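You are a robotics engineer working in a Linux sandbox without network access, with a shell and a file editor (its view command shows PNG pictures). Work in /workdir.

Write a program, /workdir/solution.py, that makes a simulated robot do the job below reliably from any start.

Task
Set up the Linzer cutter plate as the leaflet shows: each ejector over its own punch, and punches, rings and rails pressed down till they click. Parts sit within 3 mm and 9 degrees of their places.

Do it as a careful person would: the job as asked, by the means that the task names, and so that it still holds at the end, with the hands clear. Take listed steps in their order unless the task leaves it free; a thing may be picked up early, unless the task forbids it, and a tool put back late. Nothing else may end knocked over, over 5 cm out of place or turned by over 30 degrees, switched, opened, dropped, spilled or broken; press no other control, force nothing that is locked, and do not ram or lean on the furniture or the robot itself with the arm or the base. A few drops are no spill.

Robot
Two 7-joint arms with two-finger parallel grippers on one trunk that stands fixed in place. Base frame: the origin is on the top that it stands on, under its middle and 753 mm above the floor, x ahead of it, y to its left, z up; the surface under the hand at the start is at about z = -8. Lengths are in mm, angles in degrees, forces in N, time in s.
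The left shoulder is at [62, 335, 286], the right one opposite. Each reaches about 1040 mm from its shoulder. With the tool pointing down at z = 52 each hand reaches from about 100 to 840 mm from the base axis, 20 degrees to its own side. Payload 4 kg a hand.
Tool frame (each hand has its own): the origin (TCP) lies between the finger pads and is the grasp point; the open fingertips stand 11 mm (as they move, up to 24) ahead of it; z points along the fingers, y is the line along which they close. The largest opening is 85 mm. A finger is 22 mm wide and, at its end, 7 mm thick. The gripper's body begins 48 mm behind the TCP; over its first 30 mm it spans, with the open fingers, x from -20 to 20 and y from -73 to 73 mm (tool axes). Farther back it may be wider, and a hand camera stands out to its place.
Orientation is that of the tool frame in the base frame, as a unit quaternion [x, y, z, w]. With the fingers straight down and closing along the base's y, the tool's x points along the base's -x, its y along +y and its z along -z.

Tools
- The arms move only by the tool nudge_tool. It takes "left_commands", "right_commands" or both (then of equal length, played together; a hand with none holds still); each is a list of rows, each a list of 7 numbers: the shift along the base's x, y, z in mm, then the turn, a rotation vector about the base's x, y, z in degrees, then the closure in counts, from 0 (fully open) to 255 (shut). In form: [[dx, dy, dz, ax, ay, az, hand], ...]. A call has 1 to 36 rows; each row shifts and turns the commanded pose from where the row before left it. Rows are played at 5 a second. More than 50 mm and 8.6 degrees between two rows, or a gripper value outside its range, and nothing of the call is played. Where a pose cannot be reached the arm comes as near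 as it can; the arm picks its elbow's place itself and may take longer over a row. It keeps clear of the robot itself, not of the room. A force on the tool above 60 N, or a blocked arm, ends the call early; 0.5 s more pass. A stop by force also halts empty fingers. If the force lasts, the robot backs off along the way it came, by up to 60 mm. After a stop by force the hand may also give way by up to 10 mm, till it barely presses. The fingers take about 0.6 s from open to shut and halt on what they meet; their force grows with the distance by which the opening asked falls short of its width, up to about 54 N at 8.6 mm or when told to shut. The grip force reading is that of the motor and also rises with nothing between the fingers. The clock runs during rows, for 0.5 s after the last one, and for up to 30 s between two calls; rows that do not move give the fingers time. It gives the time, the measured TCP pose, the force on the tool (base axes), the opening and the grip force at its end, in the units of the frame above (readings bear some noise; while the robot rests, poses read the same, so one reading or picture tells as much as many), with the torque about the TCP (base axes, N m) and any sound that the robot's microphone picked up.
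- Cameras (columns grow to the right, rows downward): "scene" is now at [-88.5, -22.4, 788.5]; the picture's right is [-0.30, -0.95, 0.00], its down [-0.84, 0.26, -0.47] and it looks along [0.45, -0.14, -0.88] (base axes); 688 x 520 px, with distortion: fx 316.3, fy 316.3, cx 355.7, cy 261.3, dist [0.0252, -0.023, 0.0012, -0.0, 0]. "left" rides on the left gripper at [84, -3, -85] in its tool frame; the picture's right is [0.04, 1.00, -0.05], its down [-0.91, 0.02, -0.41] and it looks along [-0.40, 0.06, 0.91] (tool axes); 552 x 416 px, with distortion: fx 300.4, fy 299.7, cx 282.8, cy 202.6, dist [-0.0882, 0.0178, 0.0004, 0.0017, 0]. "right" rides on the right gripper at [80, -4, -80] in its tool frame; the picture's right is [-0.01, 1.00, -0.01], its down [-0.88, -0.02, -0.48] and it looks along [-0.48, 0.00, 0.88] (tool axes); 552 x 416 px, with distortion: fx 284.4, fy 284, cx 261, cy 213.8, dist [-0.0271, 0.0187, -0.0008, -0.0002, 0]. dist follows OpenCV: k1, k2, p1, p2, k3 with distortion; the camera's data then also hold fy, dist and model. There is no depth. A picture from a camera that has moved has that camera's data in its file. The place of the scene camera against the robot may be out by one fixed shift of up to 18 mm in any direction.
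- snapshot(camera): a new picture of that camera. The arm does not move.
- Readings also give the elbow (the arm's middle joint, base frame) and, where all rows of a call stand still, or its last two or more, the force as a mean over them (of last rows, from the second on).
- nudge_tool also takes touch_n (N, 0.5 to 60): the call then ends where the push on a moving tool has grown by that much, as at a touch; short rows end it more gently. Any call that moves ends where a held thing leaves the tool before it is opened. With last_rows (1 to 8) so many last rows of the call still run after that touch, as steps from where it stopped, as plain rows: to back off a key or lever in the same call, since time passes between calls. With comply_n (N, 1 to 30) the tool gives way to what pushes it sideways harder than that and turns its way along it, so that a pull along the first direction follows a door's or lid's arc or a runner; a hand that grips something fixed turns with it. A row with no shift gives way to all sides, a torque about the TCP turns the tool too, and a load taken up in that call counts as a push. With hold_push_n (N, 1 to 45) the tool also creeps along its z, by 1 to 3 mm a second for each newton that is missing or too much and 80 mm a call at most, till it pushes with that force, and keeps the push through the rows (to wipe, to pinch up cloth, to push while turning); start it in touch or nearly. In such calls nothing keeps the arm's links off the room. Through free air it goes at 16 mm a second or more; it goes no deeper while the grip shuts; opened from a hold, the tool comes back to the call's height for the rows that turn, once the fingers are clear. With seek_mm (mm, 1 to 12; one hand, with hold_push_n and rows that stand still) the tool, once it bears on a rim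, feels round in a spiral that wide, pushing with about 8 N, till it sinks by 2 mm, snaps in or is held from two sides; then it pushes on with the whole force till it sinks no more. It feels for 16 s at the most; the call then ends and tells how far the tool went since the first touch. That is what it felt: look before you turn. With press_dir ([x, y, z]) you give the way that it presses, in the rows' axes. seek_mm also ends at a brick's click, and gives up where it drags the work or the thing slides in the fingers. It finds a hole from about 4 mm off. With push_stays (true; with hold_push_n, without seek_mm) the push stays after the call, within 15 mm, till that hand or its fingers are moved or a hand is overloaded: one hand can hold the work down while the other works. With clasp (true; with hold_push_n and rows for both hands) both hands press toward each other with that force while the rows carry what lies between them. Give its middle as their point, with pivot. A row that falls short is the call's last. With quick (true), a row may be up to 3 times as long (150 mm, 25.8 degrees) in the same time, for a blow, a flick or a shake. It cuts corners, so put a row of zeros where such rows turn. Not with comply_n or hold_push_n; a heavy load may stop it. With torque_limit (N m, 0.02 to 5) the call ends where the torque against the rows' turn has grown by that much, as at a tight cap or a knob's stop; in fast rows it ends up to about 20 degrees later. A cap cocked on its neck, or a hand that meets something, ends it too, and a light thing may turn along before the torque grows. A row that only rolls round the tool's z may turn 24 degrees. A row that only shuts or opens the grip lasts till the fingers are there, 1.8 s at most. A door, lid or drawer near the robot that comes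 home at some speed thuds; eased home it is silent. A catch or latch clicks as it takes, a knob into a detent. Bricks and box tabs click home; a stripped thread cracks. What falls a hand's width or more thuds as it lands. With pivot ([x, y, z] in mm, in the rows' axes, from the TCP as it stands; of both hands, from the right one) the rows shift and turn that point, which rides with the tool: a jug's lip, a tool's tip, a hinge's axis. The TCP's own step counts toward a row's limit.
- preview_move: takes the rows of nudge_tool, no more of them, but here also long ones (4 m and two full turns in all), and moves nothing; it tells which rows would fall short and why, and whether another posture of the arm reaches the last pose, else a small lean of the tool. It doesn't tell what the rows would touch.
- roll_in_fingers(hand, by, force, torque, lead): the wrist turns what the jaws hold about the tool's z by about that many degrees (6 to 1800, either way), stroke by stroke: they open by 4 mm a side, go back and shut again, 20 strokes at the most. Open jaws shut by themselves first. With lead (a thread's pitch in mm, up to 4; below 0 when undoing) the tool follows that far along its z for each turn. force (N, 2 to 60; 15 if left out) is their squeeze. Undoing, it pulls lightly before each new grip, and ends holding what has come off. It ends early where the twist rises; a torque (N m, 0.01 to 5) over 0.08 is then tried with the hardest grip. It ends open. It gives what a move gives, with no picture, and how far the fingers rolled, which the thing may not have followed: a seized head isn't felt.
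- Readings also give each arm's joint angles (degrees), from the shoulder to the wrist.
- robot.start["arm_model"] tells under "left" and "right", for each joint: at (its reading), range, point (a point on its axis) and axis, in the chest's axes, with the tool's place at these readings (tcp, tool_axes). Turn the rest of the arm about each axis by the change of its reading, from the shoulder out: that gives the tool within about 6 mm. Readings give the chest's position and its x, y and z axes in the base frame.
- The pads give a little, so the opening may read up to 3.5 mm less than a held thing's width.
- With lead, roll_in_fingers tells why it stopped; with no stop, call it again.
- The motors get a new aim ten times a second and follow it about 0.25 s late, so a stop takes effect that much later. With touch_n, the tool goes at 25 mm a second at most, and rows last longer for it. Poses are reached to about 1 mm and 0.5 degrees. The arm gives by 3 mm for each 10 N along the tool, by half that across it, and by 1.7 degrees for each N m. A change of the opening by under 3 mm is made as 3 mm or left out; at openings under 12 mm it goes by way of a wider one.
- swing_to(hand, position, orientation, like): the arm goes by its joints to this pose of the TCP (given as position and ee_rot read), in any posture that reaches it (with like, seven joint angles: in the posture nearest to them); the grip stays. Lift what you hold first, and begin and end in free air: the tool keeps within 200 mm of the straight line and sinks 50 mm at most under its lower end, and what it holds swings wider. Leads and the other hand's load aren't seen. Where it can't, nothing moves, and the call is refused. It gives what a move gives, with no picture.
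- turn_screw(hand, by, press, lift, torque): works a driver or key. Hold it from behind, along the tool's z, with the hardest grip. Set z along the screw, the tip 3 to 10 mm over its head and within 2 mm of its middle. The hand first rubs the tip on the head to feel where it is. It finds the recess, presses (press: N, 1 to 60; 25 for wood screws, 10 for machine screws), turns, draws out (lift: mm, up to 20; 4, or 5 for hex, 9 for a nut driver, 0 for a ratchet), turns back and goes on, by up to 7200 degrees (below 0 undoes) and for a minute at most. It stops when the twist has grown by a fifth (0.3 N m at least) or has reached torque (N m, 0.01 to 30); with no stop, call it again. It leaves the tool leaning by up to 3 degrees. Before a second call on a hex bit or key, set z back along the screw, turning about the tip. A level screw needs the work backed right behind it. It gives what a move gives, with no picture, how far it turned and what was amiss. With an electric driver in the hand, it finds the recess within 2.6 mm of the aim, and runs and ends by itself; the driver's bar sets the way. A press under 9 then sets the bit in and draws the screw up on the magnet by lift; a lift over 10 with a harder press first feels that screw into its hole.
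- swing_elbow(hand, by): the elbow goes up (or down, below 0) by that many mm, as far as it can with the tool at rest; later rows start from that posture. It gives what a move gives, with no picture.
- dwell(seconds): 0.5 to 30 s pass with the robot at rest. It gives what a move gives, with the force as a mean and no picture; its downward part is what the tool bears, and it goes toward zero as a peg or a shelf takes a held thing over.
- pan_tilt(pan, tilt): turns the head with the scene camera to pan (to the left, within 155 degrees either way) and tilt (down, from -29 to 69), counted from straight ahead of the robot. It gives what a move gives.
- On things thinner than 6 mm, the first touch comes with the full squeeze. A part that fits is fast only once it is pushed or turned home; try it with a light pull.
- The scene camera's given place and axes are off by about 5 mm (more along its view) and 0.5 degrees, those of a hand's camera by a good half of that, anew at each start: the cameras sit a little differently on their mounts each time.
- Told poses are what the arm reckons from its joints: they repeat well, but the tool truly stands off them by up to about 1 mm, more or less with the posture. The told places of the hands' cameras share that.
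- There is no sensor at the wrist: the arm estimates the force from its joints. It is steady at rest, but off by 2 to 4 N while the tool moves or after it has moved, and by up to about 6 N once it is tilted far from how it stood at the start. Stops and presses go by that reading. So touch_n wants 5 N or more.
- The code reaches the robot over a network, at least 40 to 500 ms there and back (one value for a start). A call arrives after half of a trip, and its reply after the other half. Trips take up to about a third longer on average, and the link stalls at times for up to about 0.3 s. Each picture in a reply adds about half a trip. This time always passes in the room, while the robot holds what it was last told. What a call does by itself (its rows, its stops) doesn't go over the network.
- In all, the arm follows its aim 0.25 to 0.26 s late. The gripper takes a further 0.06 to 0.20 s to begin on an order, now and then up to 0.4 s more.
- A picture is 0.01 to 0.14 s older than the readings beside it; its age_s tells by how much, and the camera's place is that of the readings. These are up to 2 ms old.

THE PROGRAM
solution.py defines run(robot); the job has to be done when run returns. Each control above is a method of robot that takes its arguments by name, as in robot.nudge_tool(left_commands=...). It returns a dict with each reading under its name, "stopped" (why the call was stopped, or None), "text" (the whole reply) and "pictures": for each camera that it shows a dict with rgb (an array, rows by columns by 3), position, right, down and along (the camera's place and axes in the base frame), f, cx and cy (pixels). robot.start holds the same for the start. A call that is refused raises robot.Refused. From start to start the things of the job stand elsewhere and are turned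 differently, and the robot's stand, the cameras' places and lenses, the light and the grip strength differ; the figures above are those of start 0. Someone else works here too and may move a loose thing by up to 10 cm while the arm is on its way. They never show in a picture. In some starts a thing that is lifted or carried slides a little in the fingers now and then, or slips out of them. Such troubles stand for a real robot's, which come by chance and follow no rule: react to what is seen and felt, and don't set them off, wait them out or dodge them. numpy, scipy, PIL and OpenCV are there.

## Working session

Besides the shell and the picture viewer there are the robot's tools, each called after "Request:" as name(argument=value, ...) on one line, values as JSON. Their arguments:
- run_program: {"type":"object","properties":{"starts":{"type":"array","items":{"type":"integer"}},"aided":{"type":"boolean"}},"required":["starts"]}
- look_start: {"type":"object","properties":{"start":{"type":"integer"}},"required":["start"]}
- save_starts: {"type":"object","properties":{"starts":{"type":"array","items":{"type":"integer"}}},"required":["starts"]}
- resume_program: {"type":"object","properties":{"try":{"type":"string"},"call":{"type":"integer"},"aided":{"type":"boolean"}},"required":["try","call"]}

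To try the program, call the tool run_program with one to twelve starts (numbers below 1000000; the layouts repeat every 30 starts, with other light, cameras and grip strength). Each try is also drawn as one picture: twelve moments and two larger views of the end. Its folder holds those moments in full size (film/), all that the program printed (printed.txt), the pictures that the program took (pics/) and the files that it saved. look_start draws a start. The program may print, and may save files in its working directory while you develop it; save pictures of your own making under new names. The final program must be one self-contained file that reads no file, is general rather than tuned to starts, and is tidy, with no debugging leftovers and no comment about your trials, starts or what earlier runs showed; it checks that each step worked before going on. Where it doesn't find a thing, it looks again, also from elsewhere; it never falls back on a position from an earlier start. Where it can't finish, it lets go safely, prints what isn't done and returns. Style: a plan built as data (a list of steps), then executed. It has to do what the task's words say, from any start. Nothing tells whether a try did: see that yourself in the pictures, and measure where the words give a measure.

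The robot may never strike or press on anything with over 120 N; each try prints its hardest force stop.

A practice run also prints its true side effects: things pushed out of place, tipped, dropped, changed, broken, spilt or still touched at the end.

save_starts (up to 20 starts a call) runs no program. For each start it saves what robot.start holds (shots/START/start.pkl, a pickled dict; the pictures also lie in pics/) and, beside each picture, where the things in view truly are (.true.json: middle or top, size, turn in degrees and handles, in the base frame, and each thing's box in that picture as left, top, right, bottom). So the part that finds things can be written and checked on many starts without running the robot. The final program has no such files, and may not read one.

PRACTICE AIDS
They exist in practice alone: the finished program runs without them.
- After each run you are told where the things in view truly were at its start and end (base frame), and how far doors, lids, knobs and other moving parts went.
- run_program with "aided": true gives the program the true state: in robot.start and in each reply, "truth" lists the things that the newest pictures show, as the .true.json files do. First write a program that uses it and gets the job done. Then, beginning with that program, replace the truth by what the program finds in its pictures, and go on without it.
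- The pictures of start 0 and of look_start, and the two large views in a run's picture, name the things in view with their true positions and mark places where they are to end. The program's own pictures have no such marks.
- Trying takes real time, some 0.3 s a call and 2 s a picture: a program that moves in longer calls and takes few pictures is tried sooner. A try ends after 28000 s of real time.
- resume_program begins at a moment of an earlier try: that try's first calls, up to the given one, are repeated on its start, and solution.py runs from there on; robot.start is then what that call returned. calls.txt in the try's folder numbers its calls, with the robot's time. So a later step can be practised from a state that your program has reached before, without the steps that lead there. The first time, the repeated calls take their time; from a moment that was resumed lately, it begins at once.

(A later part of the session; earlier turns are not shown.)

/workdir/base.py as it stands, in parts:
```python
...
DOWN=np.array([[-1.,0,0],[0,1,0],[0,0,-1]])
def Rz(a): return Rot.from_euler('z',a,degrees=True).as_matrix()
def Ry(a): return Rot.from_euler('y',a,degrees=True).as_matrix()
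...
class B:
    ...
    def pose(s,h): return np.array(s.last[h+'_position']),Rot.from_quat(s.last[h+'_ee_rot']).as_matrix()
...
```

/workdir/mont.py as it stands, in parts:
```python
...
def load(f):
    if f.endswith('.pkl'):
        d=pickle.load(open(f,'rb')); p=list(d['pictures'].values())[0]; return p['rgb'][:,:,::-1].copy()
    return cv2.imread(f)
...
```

View /workdir/v/a.png

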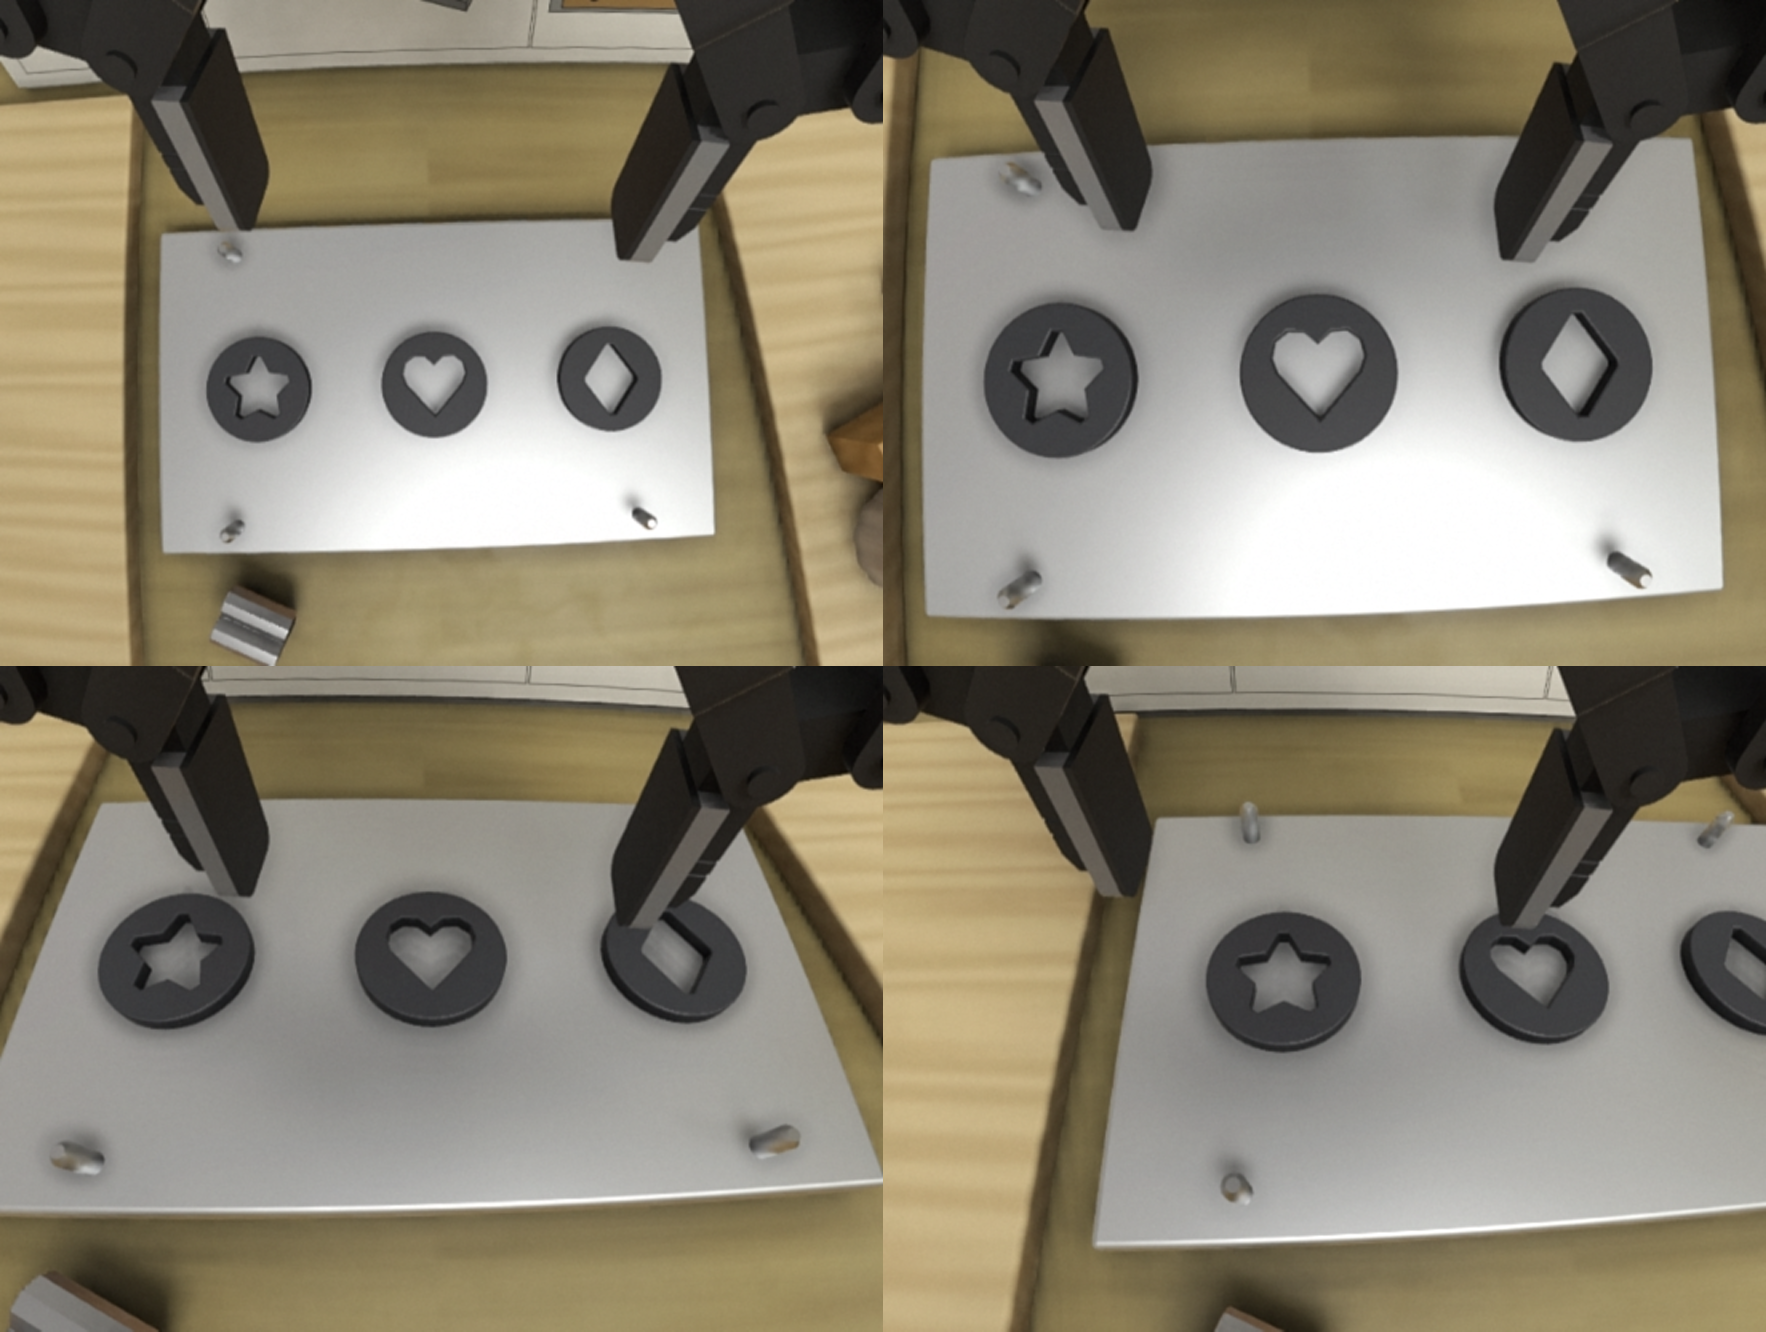

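View /workdir/v/b.png

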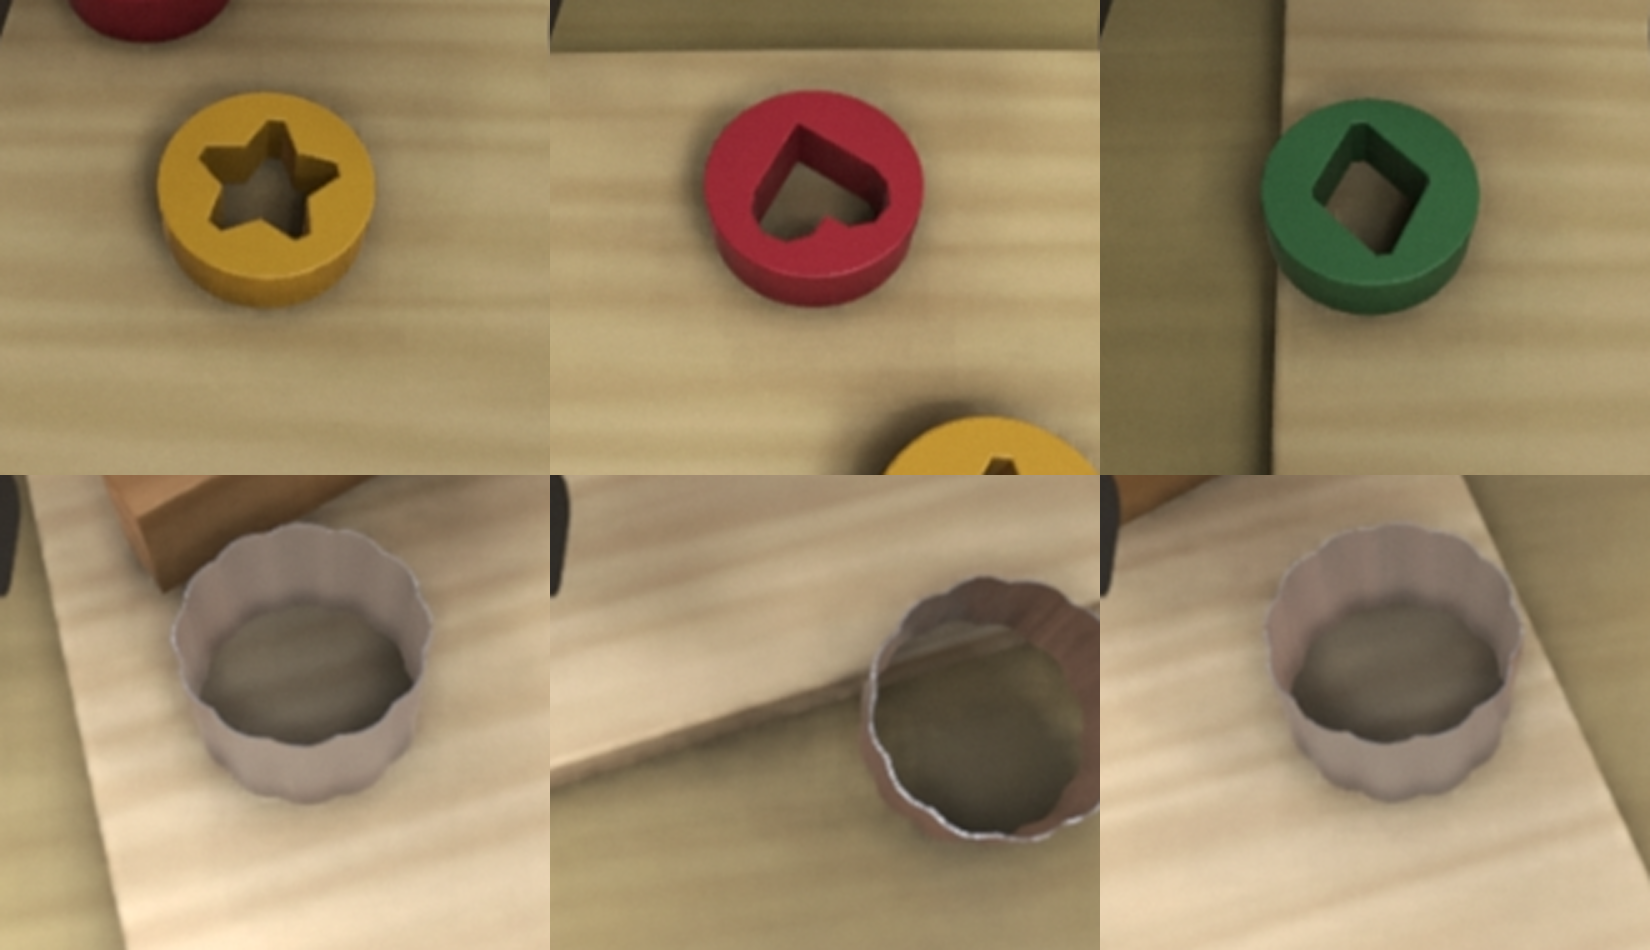

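View /workdir/v/c.png

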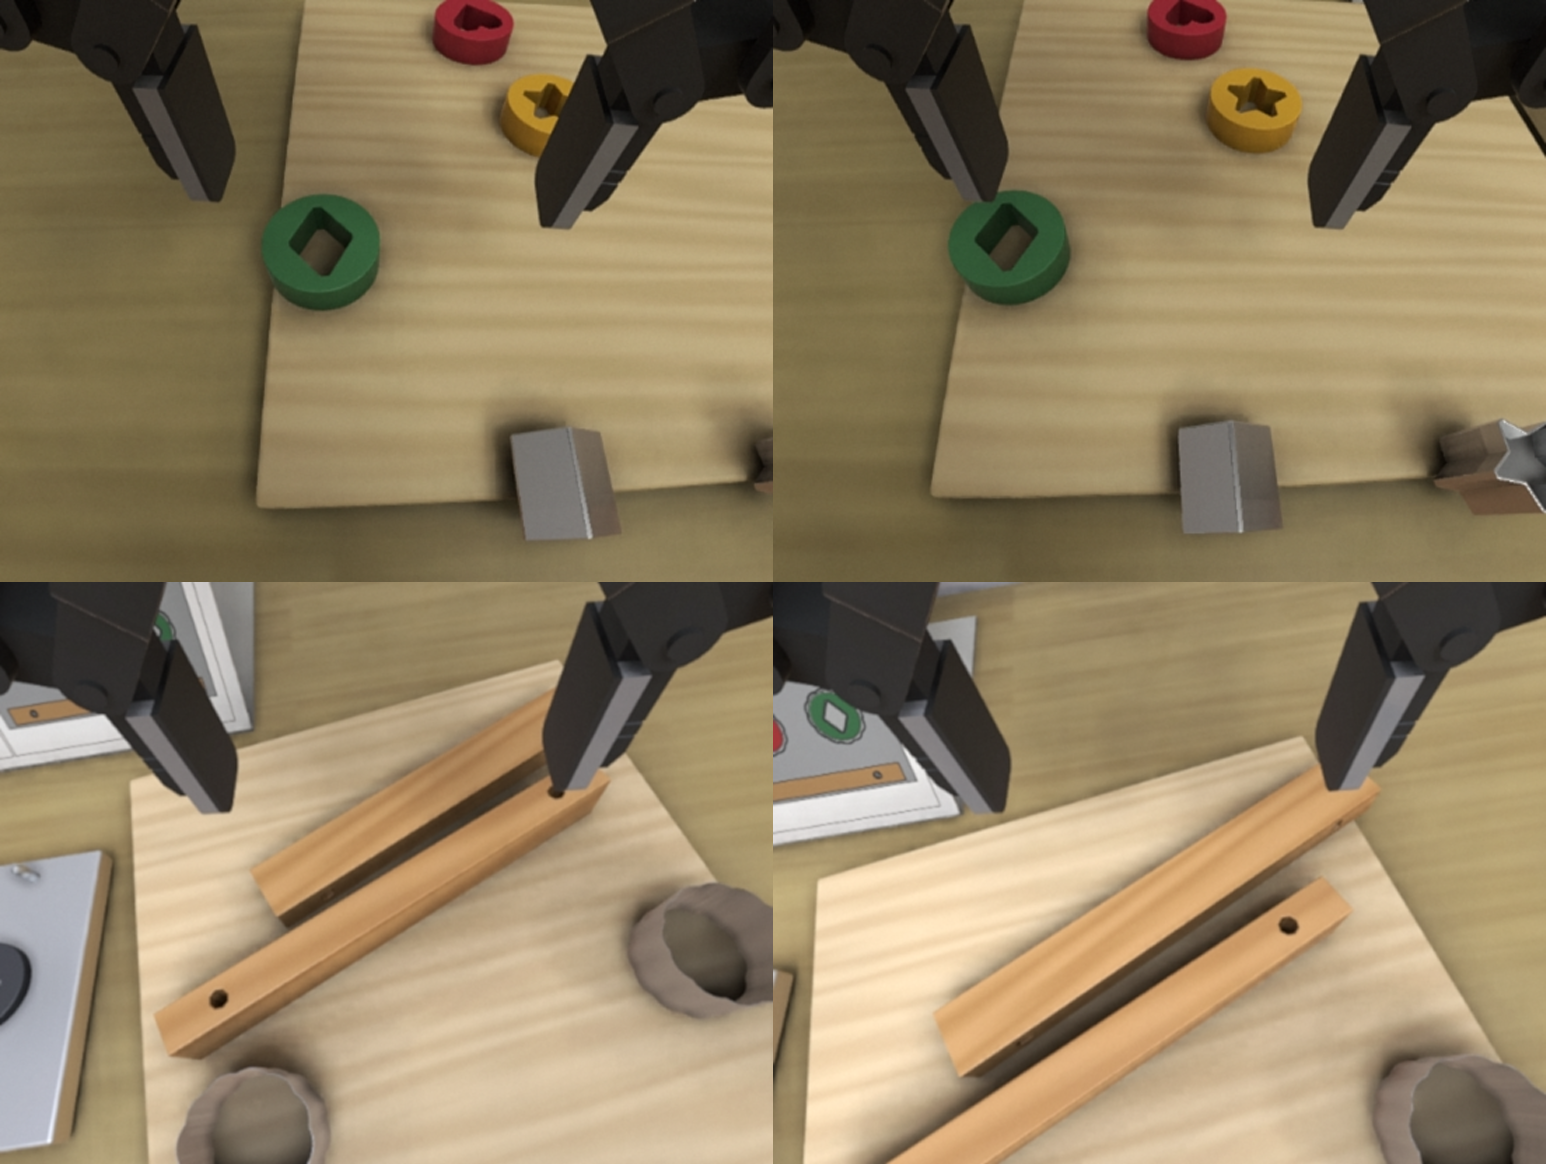

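```bash
cd /workdir; python3 - <<'E'
import pickle,numpy as np
from scipy.spatial.transform import Rotation as Rot
np.set_printoptions(precision=3,suppress=True,linewidth=150)
def fk(m,q):
    R=np.eye(3);t=np.zeros(3);P=[];A=[]
    for p,a,dq in zip(np.array(m['point']),np.array(m['axis']),np.radians(np.array(q)-m['at'])):
        P.append(R@p+t);A.append(R@a)
        r=Rot.from_rotvec(a/np.linalg.norm(a)*dq).as_matrix(); t=t+R@(p-r@p); R=R@r
    return R@m['tcp']+t,R@np.array(m['tool_axes']).T,np.array(P),np.array(A)
for s in [0,4,8]:
  d=pickle.load(open(f'shots/{s}/start.pkl','rb'))
  print(d['chest position'],d['left_joint angles'],d['right_joint angles'])
  for h in ['left','right']:
    m=d['arm_model'][h]
    p,R,P,A=fk(m,np.zeros(7)); print(h,p,R.ravel())
    if s==0: print(np.c_[P,A])
m=pickle.load(open(f'shots/4/start.pkl','rb'))['arm_model']
print(fk(m['left'],[30.1, 41.2, -22.1, 105.1, 23.3, 38.0, 113.8])[0]+[0,0,285.7],'374.7 13.2 48.8')
print(fk(m['right'],[-57.8, 62.4, -83.4, 125.5, 70.1, 69.6, 117.4])[0]+[0,0,285.7],'381.8 -386.2 71.9')
for s in range(0,40,2):
  d=pickle.load(open(f'shots/{s}/start.pkl','rb'))
  o=[]
  for h in ['left','right']:
    p=d['pictures'][h];R=Rot.from_quat(d[h+'_ee_rot']).as_matrix()
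    o+=[np.round(R.T@(p['position']-d[h+'_position'])),np.round(R.T@p['along'],2),p['f'],p['rgb'].shape[:2]]
  print(s,*o,np.round(d['right_joint angles']))
E
python3 -c "import torch" ; python3 -c "import numba"; python3 -c "import matplotlib; print('mpl')"; free -g
```

```text
[0.1, 0.1, 285.7] [24.0, 46.5, -34.2, 47.2, 24.0, 91.5, 131.6] [27.1, 14.3, 56.2, 102.3, -12.7, 70.1, -147.4]
left [  59.93   328.535 1044.647] [-1. -0.  0.  0. -1.  0.  0.  0.  1.]
[[  60.     330.    -128.3      0.       0.      -1.   ]
 [  60.018  335.371    0.       0.       1.       0.   ]
 [  59.953  341.723  210.356    0.       0.       1.   ]
 [  59.908  335.379  420.762    0.       1.      -0.   ]
 [  59.882  329.012  629.208    0.      -0.       1.   ]
 [  59.975  328.834  735.147   -0.       1.       0.   ]
 [  59.936  328.616  902.547    0.       0.       1.   ]]
right [  59.95  -328.609 1044.623] [-1.  0.  0. -0. -1.  0.  0.  0.  1.]
[[  60.    -330.    -128.3      0.       0.       1.   ]
 [  59.948 -335.366   -0.       0.       1.       0.   ]
 [  60.027 -341.726  210.459   -0.      -0.      -1.   ]
 [  59.994 -335.398  420.79     0.       1.      -0.   ]
 [  59.924 -328.99   629.27    -0.      -0.      -1.   ]
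 [  59.952 -328.842  735.122    0.       1.      -0.   ]
 [  59.953 -328.663  902.623   -0.      -0.      -1.   ]]
[-0.1, 0.0, 285.8] [18.5, 22.9, -20.8, 77.6, 8.0, 81.0, 141.0] [-37.8, 39.3, -78.5, 94.8, 39.4, 79.0, 133.6]
left [  59.94   328.531 1044.615] [-1. -0. -0.  0. -1. -0. -0. -0.  1.]
right [  60.08  -328.669 1044.648] [-1. -0.  0.  0. -1.  0.  0.  0.  1.]
[0.0, 0.0, 286.0] [40.4, 48.0, 2.9, 32.4, -2.2, 99.6, 141.2] [-62.4, 5.8, 10.3, 97.7, -1.1, 76.5, -107.1]
left [  59.92   328.692 1044.597] [-1. -0.  0.  0. -1. -0.  0. -0.  1.]
right [  59.948 -328.586 1044.603] [-1. -0. -0.  0. -1.  0. -0.  0.  1.]
[375.092  13.072  49.246] 374.7 13.2 48.8
[ 382.041 -385.971   71.758] 381.8 -386.2 71.9
0 [ 83.  -2. -85.] [-0.4   0.06  0.91] 300.4 (416, 552) [ 79.  -4. -80.] [-0.48  0.    0.88] 284.4 (416, 552) [  27.   14.   56.  102.  -13.   70. -147.]
2 [ 84.  -3. -84.] [-0.46 -0.02  0.89] 309.3 (416, 552) [ 83.   5. -82.] [-0.45 -0.01  0.89] 347.9 (416, 552) [ -2.  19. -36.  94.  12.  70. 144.]
4 [ 84.  -2. -86.] [-0.47 -0.01  0.88] 316.1 (416, 552) [ 75.  -2. -85.] [-0.43  0.06  0.9 ] 315.3 (416, 552) [-38.  39. -78.  95.  39.  79. 134.]
6 [ 76.  -3. -85.] [-0.37  0.01  0.93] 348.8 (416, 552) [ 83.   3. -83.] [-0.44 -0.03  0.9 ] 329.2 (416, 552) [-28.  31. -65.  84.  28.  82. 142.]
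8 [ 74.  -3. -80.] [-0.37 -0.04  0.93] 319.3 (416, 552) [ 79.  -2. -84.] [-0.47 -0.06  0.88] 323.1 (416, 552) [ -62.    6.   10.   98.   -1.   76. -107.]
10 [ 74.   6. -81.] [-0.5   0.07  0.86] 300.7 (416, 552) [ 76.  -5. -85.] [-0.45 -0.05  0.89] 314.0 (416, 552) [-21.  27. -49.  89.  21.  74. 149.]
12 [ 82.  -0. -83.] [-0.36 -0.01  0.93] 282.4 (416, 552) [ 84.  -2. -84.] [-0.35 -0.01  0.93] 300.5 (416, 552) [-42.  34. -75.  80.  33.  90. 149.]
14 [ 77.   4. -83.] [-0.43 -0.06  0.9 ] 305.5 (416, 552) [ 77.   6. -83.] [-0.46 -0.01  0.89] 307.9 (416, 552) [  29.   19.   64.   88.  -18.   84. -145.]
16 [ 75.   7. -83.] [-0.37 -0.07  0.92] 316.8 (416, 552) [ 81.  -0. -86.] [-0.37  0.04  0.93] 340.2 (416, 552) [-26.  32. -64.  85.  29.  81. 141.]
18 [ 84.   5. -85.] [-0.4   0.02  0.92] 309.9 (416, 552) [ 81.   2. -81.] [-0.36 -0.04  0.93] 346.3 (416, 552) [ -10.   24.   31.   91.  -13.   69. -137.]
20 [ 75.  -1. -84.] [-0.37 -0.01  0.93] 309.7 (416, 552) [ 76.   0. -81.] [-0.47  0.03  0.88] 336.3 (416, 552) [  37.   34.   67.   90.  -32.   77. -146.]
22 [ 82.  -0. -81.] [-0.46 -0.01  0.89] 285.4 (416, 552) [ 75.  -5. -80.] [-0.47 -0.07  0.88] 289.0 (416, 552) [-40.  34. -80.  87.  33.  87. 140.]
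24 [ 77.   3. -85.] [-0.39 -0.03  0.92] 280.3 (416, 552) [ 85.   2. -86.] [-0.38  0.02  0.92] 323.1 (416, 552) [ -28.   20.   16.   82.   -6.   79. -136.]
26 [ 79.  -2. -80.] [-0.5   0.01  0.87] 321.8 (416, 552) [ 76.   4. -79.] [-0.5  -0.03  0.86] 327.6 (416, 552) [  31.   28.   64.   98.  -27.   70. -141.]
28 [ 74.   1. -80.] [-0.41  0.04  0.91] 288.0 (416, 552) [ 77.  -6. -86.] [-0.48 -0.06  0.87] 303.2 (416, 552) [ -4.  22. -40.  96.  15.  67. 141.]
30 [ 82.  -3. -84.] [-0.36  0.02  0.93] 275.4 (416, 552) [ 77.   4. -80.] [-0.45 -0.    0.89] 303.9 (416, 552) [ -10.   13.   28.   87.   -6.   82. -142.]
32 [ 82.   1. -79.] [-0.36  0.02  0.93] 298.0 (416, 552) [ 80.  -3. -85.] [-0.42 -0.05  0.9 ] 306.0 (416, 552) [-33.  32. -72.  82.  30.  88. 142.]
34 [ 83.   4. -82.] [-0.4   0.05  0.92] 310.2 (416, 552) [ 77.   4. -85.] [-0.43 -0.06  0.9 ] 300.3 (416, 552) [-37.  43. -74.  90.  41.  79. 140.]
36 [ 76.   4. -80.] [-0.35  0.05  0.93] 289.2 (416, 552) [ 78.   2. -81.] [-0.44  0.03  0.9 ] 277.3 (416, 552) [-38.  32. -77.  85.  31.  88. 142.]
38 [ 79.   2. -83.] [-0.38 -0.06  0.92] 304.7 (416, 552) [ 81.   2. -80.] [-0.41  0.04  0.91] 357.2 (416, 552) [  -6.    6.   27.   95.   -2.   80. -147.]
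               total        used        free      shared  buff/cache   available
Mem:               3           0           3           0           0           3
Swap:              0           0           0Traceback (most recent call last):
  File "<string>", line 1, in <module>
    import torch
ModuleNotFoundError: No module named 'torch'
Traceback (most recent call last):
  File "<string>", line 1, in <module>
    import numba
ModuleNotFoundError: No module named 'numba'
Traceback (most recent call last):
  File "<string>", line 1, in <module>
    import matplotlib; print('mpl')
    ^^^^^^^^^^^^^^^^^
ModuleNotFoundError: No module named 'matplotlib'
```

```bash
cd /workdir; mkdir -p src; cat > kin0.py <<'E'
def unit(v):
    v=np.asarray(v,float); return v/np.maximum(np.linalg.norm(v,axis=-1,keepdims=True),1e-9)
def rotv(v):
    v=np.asarray(v,float); return Rot.from_rotvec(v.reshape(-1,3)).as_matrix().reshape(v.shape[:-1]+(3,3))
X,Y,Z=np.eye(3)
class Kin:
    def __init__(s,m,chest):
        s.pts=np.array(m['point'])+chest; s.axes=unit(m['axis']); s.tcp=np.array(m['tcp'])+chest; s.tool=np.array(m['tool_axes']).T
        s.lim=np.array(m['range'])
        p,R,P,A=s.fk(-np.array([m['at']]))
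        s.tcp,s.tool,s.pts,s.axes=p[0],R[0],P[0],A[0]
        s.sign=np.sign(s.axes.sum(1))
        s.S=np.r_[s.pts[0,:2],s.pts[1,2]]
        s.l1,s.l2,s.l3=s.pts[3,2]-s.pts[1,2],s.pts[5,2]-s.pts[3,2],s.tcp[2]-s.pts[5,2]
    def fk(s,q):
        n=len(q); R=np.tile(np.eye(3),(n,1,1)); t=np.zeros((n,3)); P=[];A=[]
        for p,a,qi in zip(s.pts,s.axes,np.radians(q).T):
            P.append(R@p+t);A.append(R@a); R=R@rotv(qi[:,None]*a); t=P[-1]-R@p
        return R@s.tcp+t,R@s.tool,np.stack(P,1),np.stack(A,1)
    def ik(s,p,R):
        d=p-s.l3*R[:,2]-s.S; L=np.clip(np.linalg.norm(d),200,s.l1+s.l2-1); d=unit(d)
        along=(L*L+s.l1**2-s.l2**2)/(2*L); up=unit(Z-d*d[2]); psi=np.radians(np.arange(-75,76,15))[:,None]
        E=d*along+np.sqrt(s.l1**2-along**2)*(np.cos(psi)*up+np.sin(psi)*np.cross(d,up))
        out=[]
        def ang(v,flip):
            a,b=np.arctan2(v[:,1]*flip,v[:,0]*flip),flip*np.arccos(np.clip(v[:,2],-1,1))
            return a,b,rotv(a[:,None]*Z)@rotv(b[:,None]*Y)
        for f1 in (1,-1):
            for f2 in (1,-1):
                a1,a2,A=ang(unit(E),f1)
                a3,a4,Bm=ang(np.einsum('nji,nj->ni',A,unit(d*L-E)),1); A=A@Bm
                a5,a6,C=ang(np.einsum('nji,j->ni',A,R[:,2]),f2); A=A@C
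                M=A.transpose(0,2,1)@R@s.tool.T
                out.append(np.degrees(np.c_[a1,a2,a3,a4,a5,a6,np.arctan2(M[:,1,0],M[:,0,0])])*s.sign)
        q=np.vstack(out)
        for _ in range(4):
            t,T,P,A=s.fk(q)
            e=np.c_[(p-t)/300,Rot.from_matrix(R@T.transpose(0,2,1)).as_rotvec()]
            J=np.concatenate([np.cross(A,t[:,None]-P)/300,A],2)
            q=q+np.degrees((J@np.linalg.solve(J.transpose(0,2,1)@J+1e-4*np.eye(6),e[...,None]))[...,0])
        ok=(np.abs(e).max(1)<.004)&(q>s.lim[:,0]).all(1)&(q<s.lim[:,1]).all(1)
        marg=np.minimum(q-s.lim[:,0],s.lim[:,1]-q)
        cost=(np.maximum(0,30-marg)**2).sum(1)/100+(np.tile(np.degrees(psi[:,0]),4)/30)**2+(q[:,1]<0)*5+(q[:,5]<0)*3
        i=np.flatnonzero(ok); i=i[np.argsort(cost[i])]
        return q[i],cost[i]
def look(b,h,target,dist,yaw,lean):
    c,Rc=b.cam[h]; R=Rz(yaw)@Ry(lean)@DOWN
    ray=Rc@unit([0,-0.12,1])
    return np.array(target)-R@ray*dist-R@c,R
def swing(b,h,p,R):
    q,c=b.kin[h].ik(np.array(p,float),R)
    if not len(q): print('no ik',h,p); return False
    q0=np.array(b.last[h+'_joint angles']); k=np.argmin(c+np.abs(q-q0).max(1)/100)
    t0=b.last['clock']
    try: b.last=b.r.swing_to(hand=h,position=list(map(float,p)),orientation=list(map(float,Rot.from_matrix(R).as_quat())),like=list(map(float,q[k])))
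    except b.r.Refused as e: print('refused',e,q0,q[k]); return False
    P1,R1=b.pose(h)
    print('swing',h,np.round(p),'err',np.round(P1-p,2),np.round(Rot.from_matrix(R1@R.T).as_rotvec(degrees=True),2),b.last['stopped'],round(b.last['clock']-t0,1),np.round(q[k]),np.round(b.last[h+'_joint angles']-q[k]))
    return True
E
cat base.py kin0.py > solution.py; cat >> solution.py <<'E'
import time
def run(robot):
    np.set_printoptions(suppress=True,linewidth=200)
    t00=time.time()
    b=B(robot); b.kin={h:Kin(robot.start['arm_model'][h],np.array(robot.start['chest position'])) for h in ['left','right']}
    T={}
    for t in robot.start['truth']: T.setdefault(t['name'],[]).append(t)
    views=[]
    def snap(h,tag):
        r=robot.snapshot(camera=h); views.append(dict(hand=h,tag=tag,pic=r['pictures'][h],pos=b.last[h+'_position'],rot=b.last[h+'_ee_rot'],q=b.last[h+'_joint angles'],gap=b.last[h+'_finger_gap']))
    P=np.array(T['cutter plate'][0]['centre'])
    print(robot.preview_move(left_commands=[[-300,150,-250,0,0,0,0]]))
    print(robot.preview_move(left_commands=[[-30,15,-25,0,0,0,0],[0,0,0,0,0,-100,0],[0,0,0,0,0,250,0]]))
    print(robot.preview_move(left_commands=[[-30,15,-25,0,0,0,0]]))
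    print(robot.preview_move(left_commands=[[0,-380,0,0,0,0,0]]))
    swing(b,'right',[330,-480,300],DOWN)
    swing(b,'left',[330,200,300],DOWN)
    for d in [0,0,.3,.3,.3,-.3,-.3,-.3,1,-1,5,-5]:
        b.last=robot.nudge_tool(left_commands=[[d,d,0,0,0,d/2,0]]); print(d,b.last['left_position'],b.last['left_ee_rot'],b.last['left_force'])
    for h in ['left','right']:
        for yaw,lean,dist in [(0,20,250),(0,0,200),(90,0,200),(180,0,200),(-90,0,200),(-90,25,200),(0,25,170)]:
            if swing(b,h,*look(b,h,P,dist,yaw,lean)): snap(h,'cutter plate')
        for n in T:
            if (h=='left' and (n.endswith('punch') or 'ejector' in n)) or (h=='right' and n in('fluted ring','roller rail')):
              for i,t in enumerate(T[n]):
                c=np.array(t['centre'])
                for yaw,lean in [(0,0),(90,0),(180,0),(-90,0),(-90,25)][:5 if 'punch' in n else 3]:
                    if swing(b,h,*look(b,h,c,220 if 'rail' in n else 165,yaw,lean)): snap(h,n+str(i))
        swing(b,h,[330,480 if h=='left' else -480,300],DOWN)
        for g in [100,130,160,190,220,255,0]:
            b.last=robot.nudge_tool(**{h+'_commands':[[0,0,0,0,0,0,g]]}); print(g,b.last[h+'_finger_gap'],b.last[h+'_finger_force'])
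            if h=='left': snap(h,'gap')
    pickle.dump(dict(views=views,truth=T,start=robot.start),open('views.pkl','wb'))
    print(time.time()-t00,len(views))
E
```

```text
(no output)
```

Request:
run_program(starts=[22], aided=true)

```text
start 22: the program ran to its end; ended at 428 s after 141 calls; force stops 0; side effects: none; picture: runs/004_start22/film.png
truly, at the start (base frame, mm): star ejector middle [263.0, 16.0, -2.0], turned -41.0 degrees; heart ejector middle [206.0, 485.0, 6.0], turned -72.0 degrees; diamond ejector middle [386.0, 414.0, 11.0], turned -107.0 degrees; star punch middle [272.0, 173.0, 6.0], turned 1.0 degrees; fluted ring middle [305.0, -152.0, 18.0], turned 148.0 degrees; heart punch middle [282.0, 536.0, 6.0], turned -138.0 degrees; fluted ring middle [325.0, -344.0, 14.0], turned -1.0 degrees; diamond punch middle [354.0, 463.0, 14.0], turned 112.0 degrees; fluted ring middle [256.0, -226.0, 18.0], turned -154.0 degrees; roller rail middle [378.0, -200.0, 18.0], turned -109.0 degrees; roller rail middle [424.0, -206.0, 18.0], turned 71.0 degrees; cutter plate leaflet middle [626.0, 79.0, 128.0], turned -94.0 degrees; cutter plate middle [377.0, 75.0, 5.0], turned -93.0 degrees; ring board middle [363.0, -199.0, -4.0], turned -93.0 degrees; punch board middle [361.0, 396.0, -4.0], turned -83.0 degrees; green towel middle [293.0, -505.0, 16.0], its own corners [[330.0, -466.0, -6.0], [186.0, -542.0, 18.0], [315.0, -448.0, -8.0], [440.0, -489.0, -5.0]], 16% lying open
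truly, at the end (base frame, mm): star ejector middle [263.0, 16.0, -2.0], turned -41.0 degrees; heart ejector middle [206.0, 485.0, 6.0], turned -72.0 degrees; diamond ejector middle [386.0, 414.0, 11.0], turned -107.0 degrees; star punch middle [272.0, 173.0, 6.0], turned 1.0 degrees; fluted ring middle [305.0, -152.0, 18.0], turned 148.0 degrees; heart punch middle [282.0, 536.0, 6.0], turned -138.0 degrees; fluted ring middle [325.0, -344.0, 14.0], turned -1.0 degrees; diamond punch middle [354.0, 463.0, 14.0], turned 112.0 degrees; fluted ring middle [256.0, -226.0, 18.0], turned -154.0 degrees; roller rail middle [378.0, -200.0, 18.0], turned -109.0 degrees; roller rail middle [424.0, -206.0, 18.0], turned 71.0 degrees; green towel middle [293.0, -505.0, 16.0], its own corners [[330.0, -466.0, -6.0], [186.0, -542.0, 18.0], [315.0, -448.0, -8.0], [440.0, -489.0, -5.0]], 16% lying open; punch board middle [361.0, 396.0, -4.0], turned -83.0 degrees; ring board middle [363.0, -199.0, -4.0], turned -93.0 degrees
 -3. -0.  3. -0. -1.]
swing right [ 320. -137.   91.] err [-0.47 -0.06 -0.16] [ 0.   -0.11  0.11] None 4.6 [ 36.  23.  -0. 127.   0.  30. 144.] [ 0. -0.  0.  0. -0. -0.  0.]
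swing right [ 290. -137.   91.] err [ 0.46  0.23 -0.36] [-0.   -0.16  0.16] None 15.1 [  40.   21.    0.  131.    0.   28. -130.] [ 2.  0.  3.  0. -2. -0.  2.]
swing right [ 290. -167.   91.] err [ 0.37  0.16 -0.06] [-0.23  0.    0.  ] None 4.7 [  7.  24. -36. 133.  29.  30. -66.] [ 1. -0.  2. -0. -1. -0.  1.]
swing right [ 340. -329.   87.] err [0.33 0.24 0.14] [0.23 0.   0.23] None 5.7 [  29.   23.   37.  135.  -29.   29. -148.] [ 1.  0.  1. -0. -1.  0.  1.]
swing right [ 310. -329.   87.] err [-0.24  0.23  0.04] [-0.   -0.16  0.  ] None 4.8 [ -31.   23.  -39.  138.   32.   27. -125.] [ 1. -1.  1.  0. -1. -1.  1.]
swing right [ 310. -359.   87.] err [-0.03 -0.14  0.14] [ 0.11  0.11 -0.11] None 6.2 [-37.  23. -39. 138.  32.  27. -28.] [-1.  0. -1. -0.  1.  0. -1.]
swing right [ 271. -211.   91.] err [0.43 0.24 0.04] [-0.23 -0.23 -0.11] None 8.6 [ -4.  22. -41. 139.  32.  27. 116.] [-1.  1. -2. -0.  2.  1. -2.]
swing right [ 241. -211.   91.] err [ 0.56  0.23 -0.26] [-0.   -0.16 -0.16] None 13.3 [  33.   14.    0.  145.    0.   21. -123.] [ 2.  0.  3.  0. -2. -0.  1.]
no ik right [ 241.12711185 -240.65910304   90.96180701]
swing right [ 373. -182.  142.] err [-0.18 -0.18  0.2 ] [ 0.11 -0.11 -0.34] None 14.2 [ -4.  23. -37. 118.  20.  45. 134.] [-1.  0. -1.  0.  1.  0. -1.]
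swing right [ 360. -205.  142.] err [-0.02  0.22 -0.2 ] [-0.24  0.08  0.32] None 13.7 [  22.   16.    0.  123.   -0.   41. -112.] [ 2.  0.  2. -0. -1.  0.  1.]
swing right [ 383. -218.  142.] err [ 0.48 -0.22 -0.2 ] [0.   0.23 0.23] None 5.1 [-10.  23. -38. 119.  20.  44. -40.] [ 2. -1.  3. -0. -2. -0.  2.]
swing right [ 419. -188.  142.] err [ 0.12  0.22 -0.7 ] [ 0.11  0.11 -0.23] None 10.4 [ -3.  27. -33. 111.  19.  47. 139.] [-1.  0. -1. -0.  1.  0. -1.]
swing right [ 406. -211.  142.] err [-0.12  0.32 -0.5 ] [-0.08 -0.08  0.08] None 13.8 [  19.   21.    0.  116.   -0.   44. -109.] [ 2. -0.  2.  0. -1. -0.  1.]
swing right [ 429. -224.  142.] err [-0.02 -0.22  0.3 ] [-0.23  0.11  0.  ] None 6.1 [ 16.  23.   0. 112.  -0.  45. -16.] [-1.  0. -2. -0.  1.  0. -1.]
swing right [ 330 -480  300] err [0.  0.  0.1] [0.   0.   0.11] None 7.4 [  61.    6.   99.  108.   -6.   73. -140.] [-3.  3.  1.  0. -3.  1.  4.]
100 51.8 0.0
130 41.9 0.0
160 32.0 0.2
190 22.1 0.0
220 11.2 0.1
255 0.0 54.3
0 85.1 0.0
341.25465750694275 57
```

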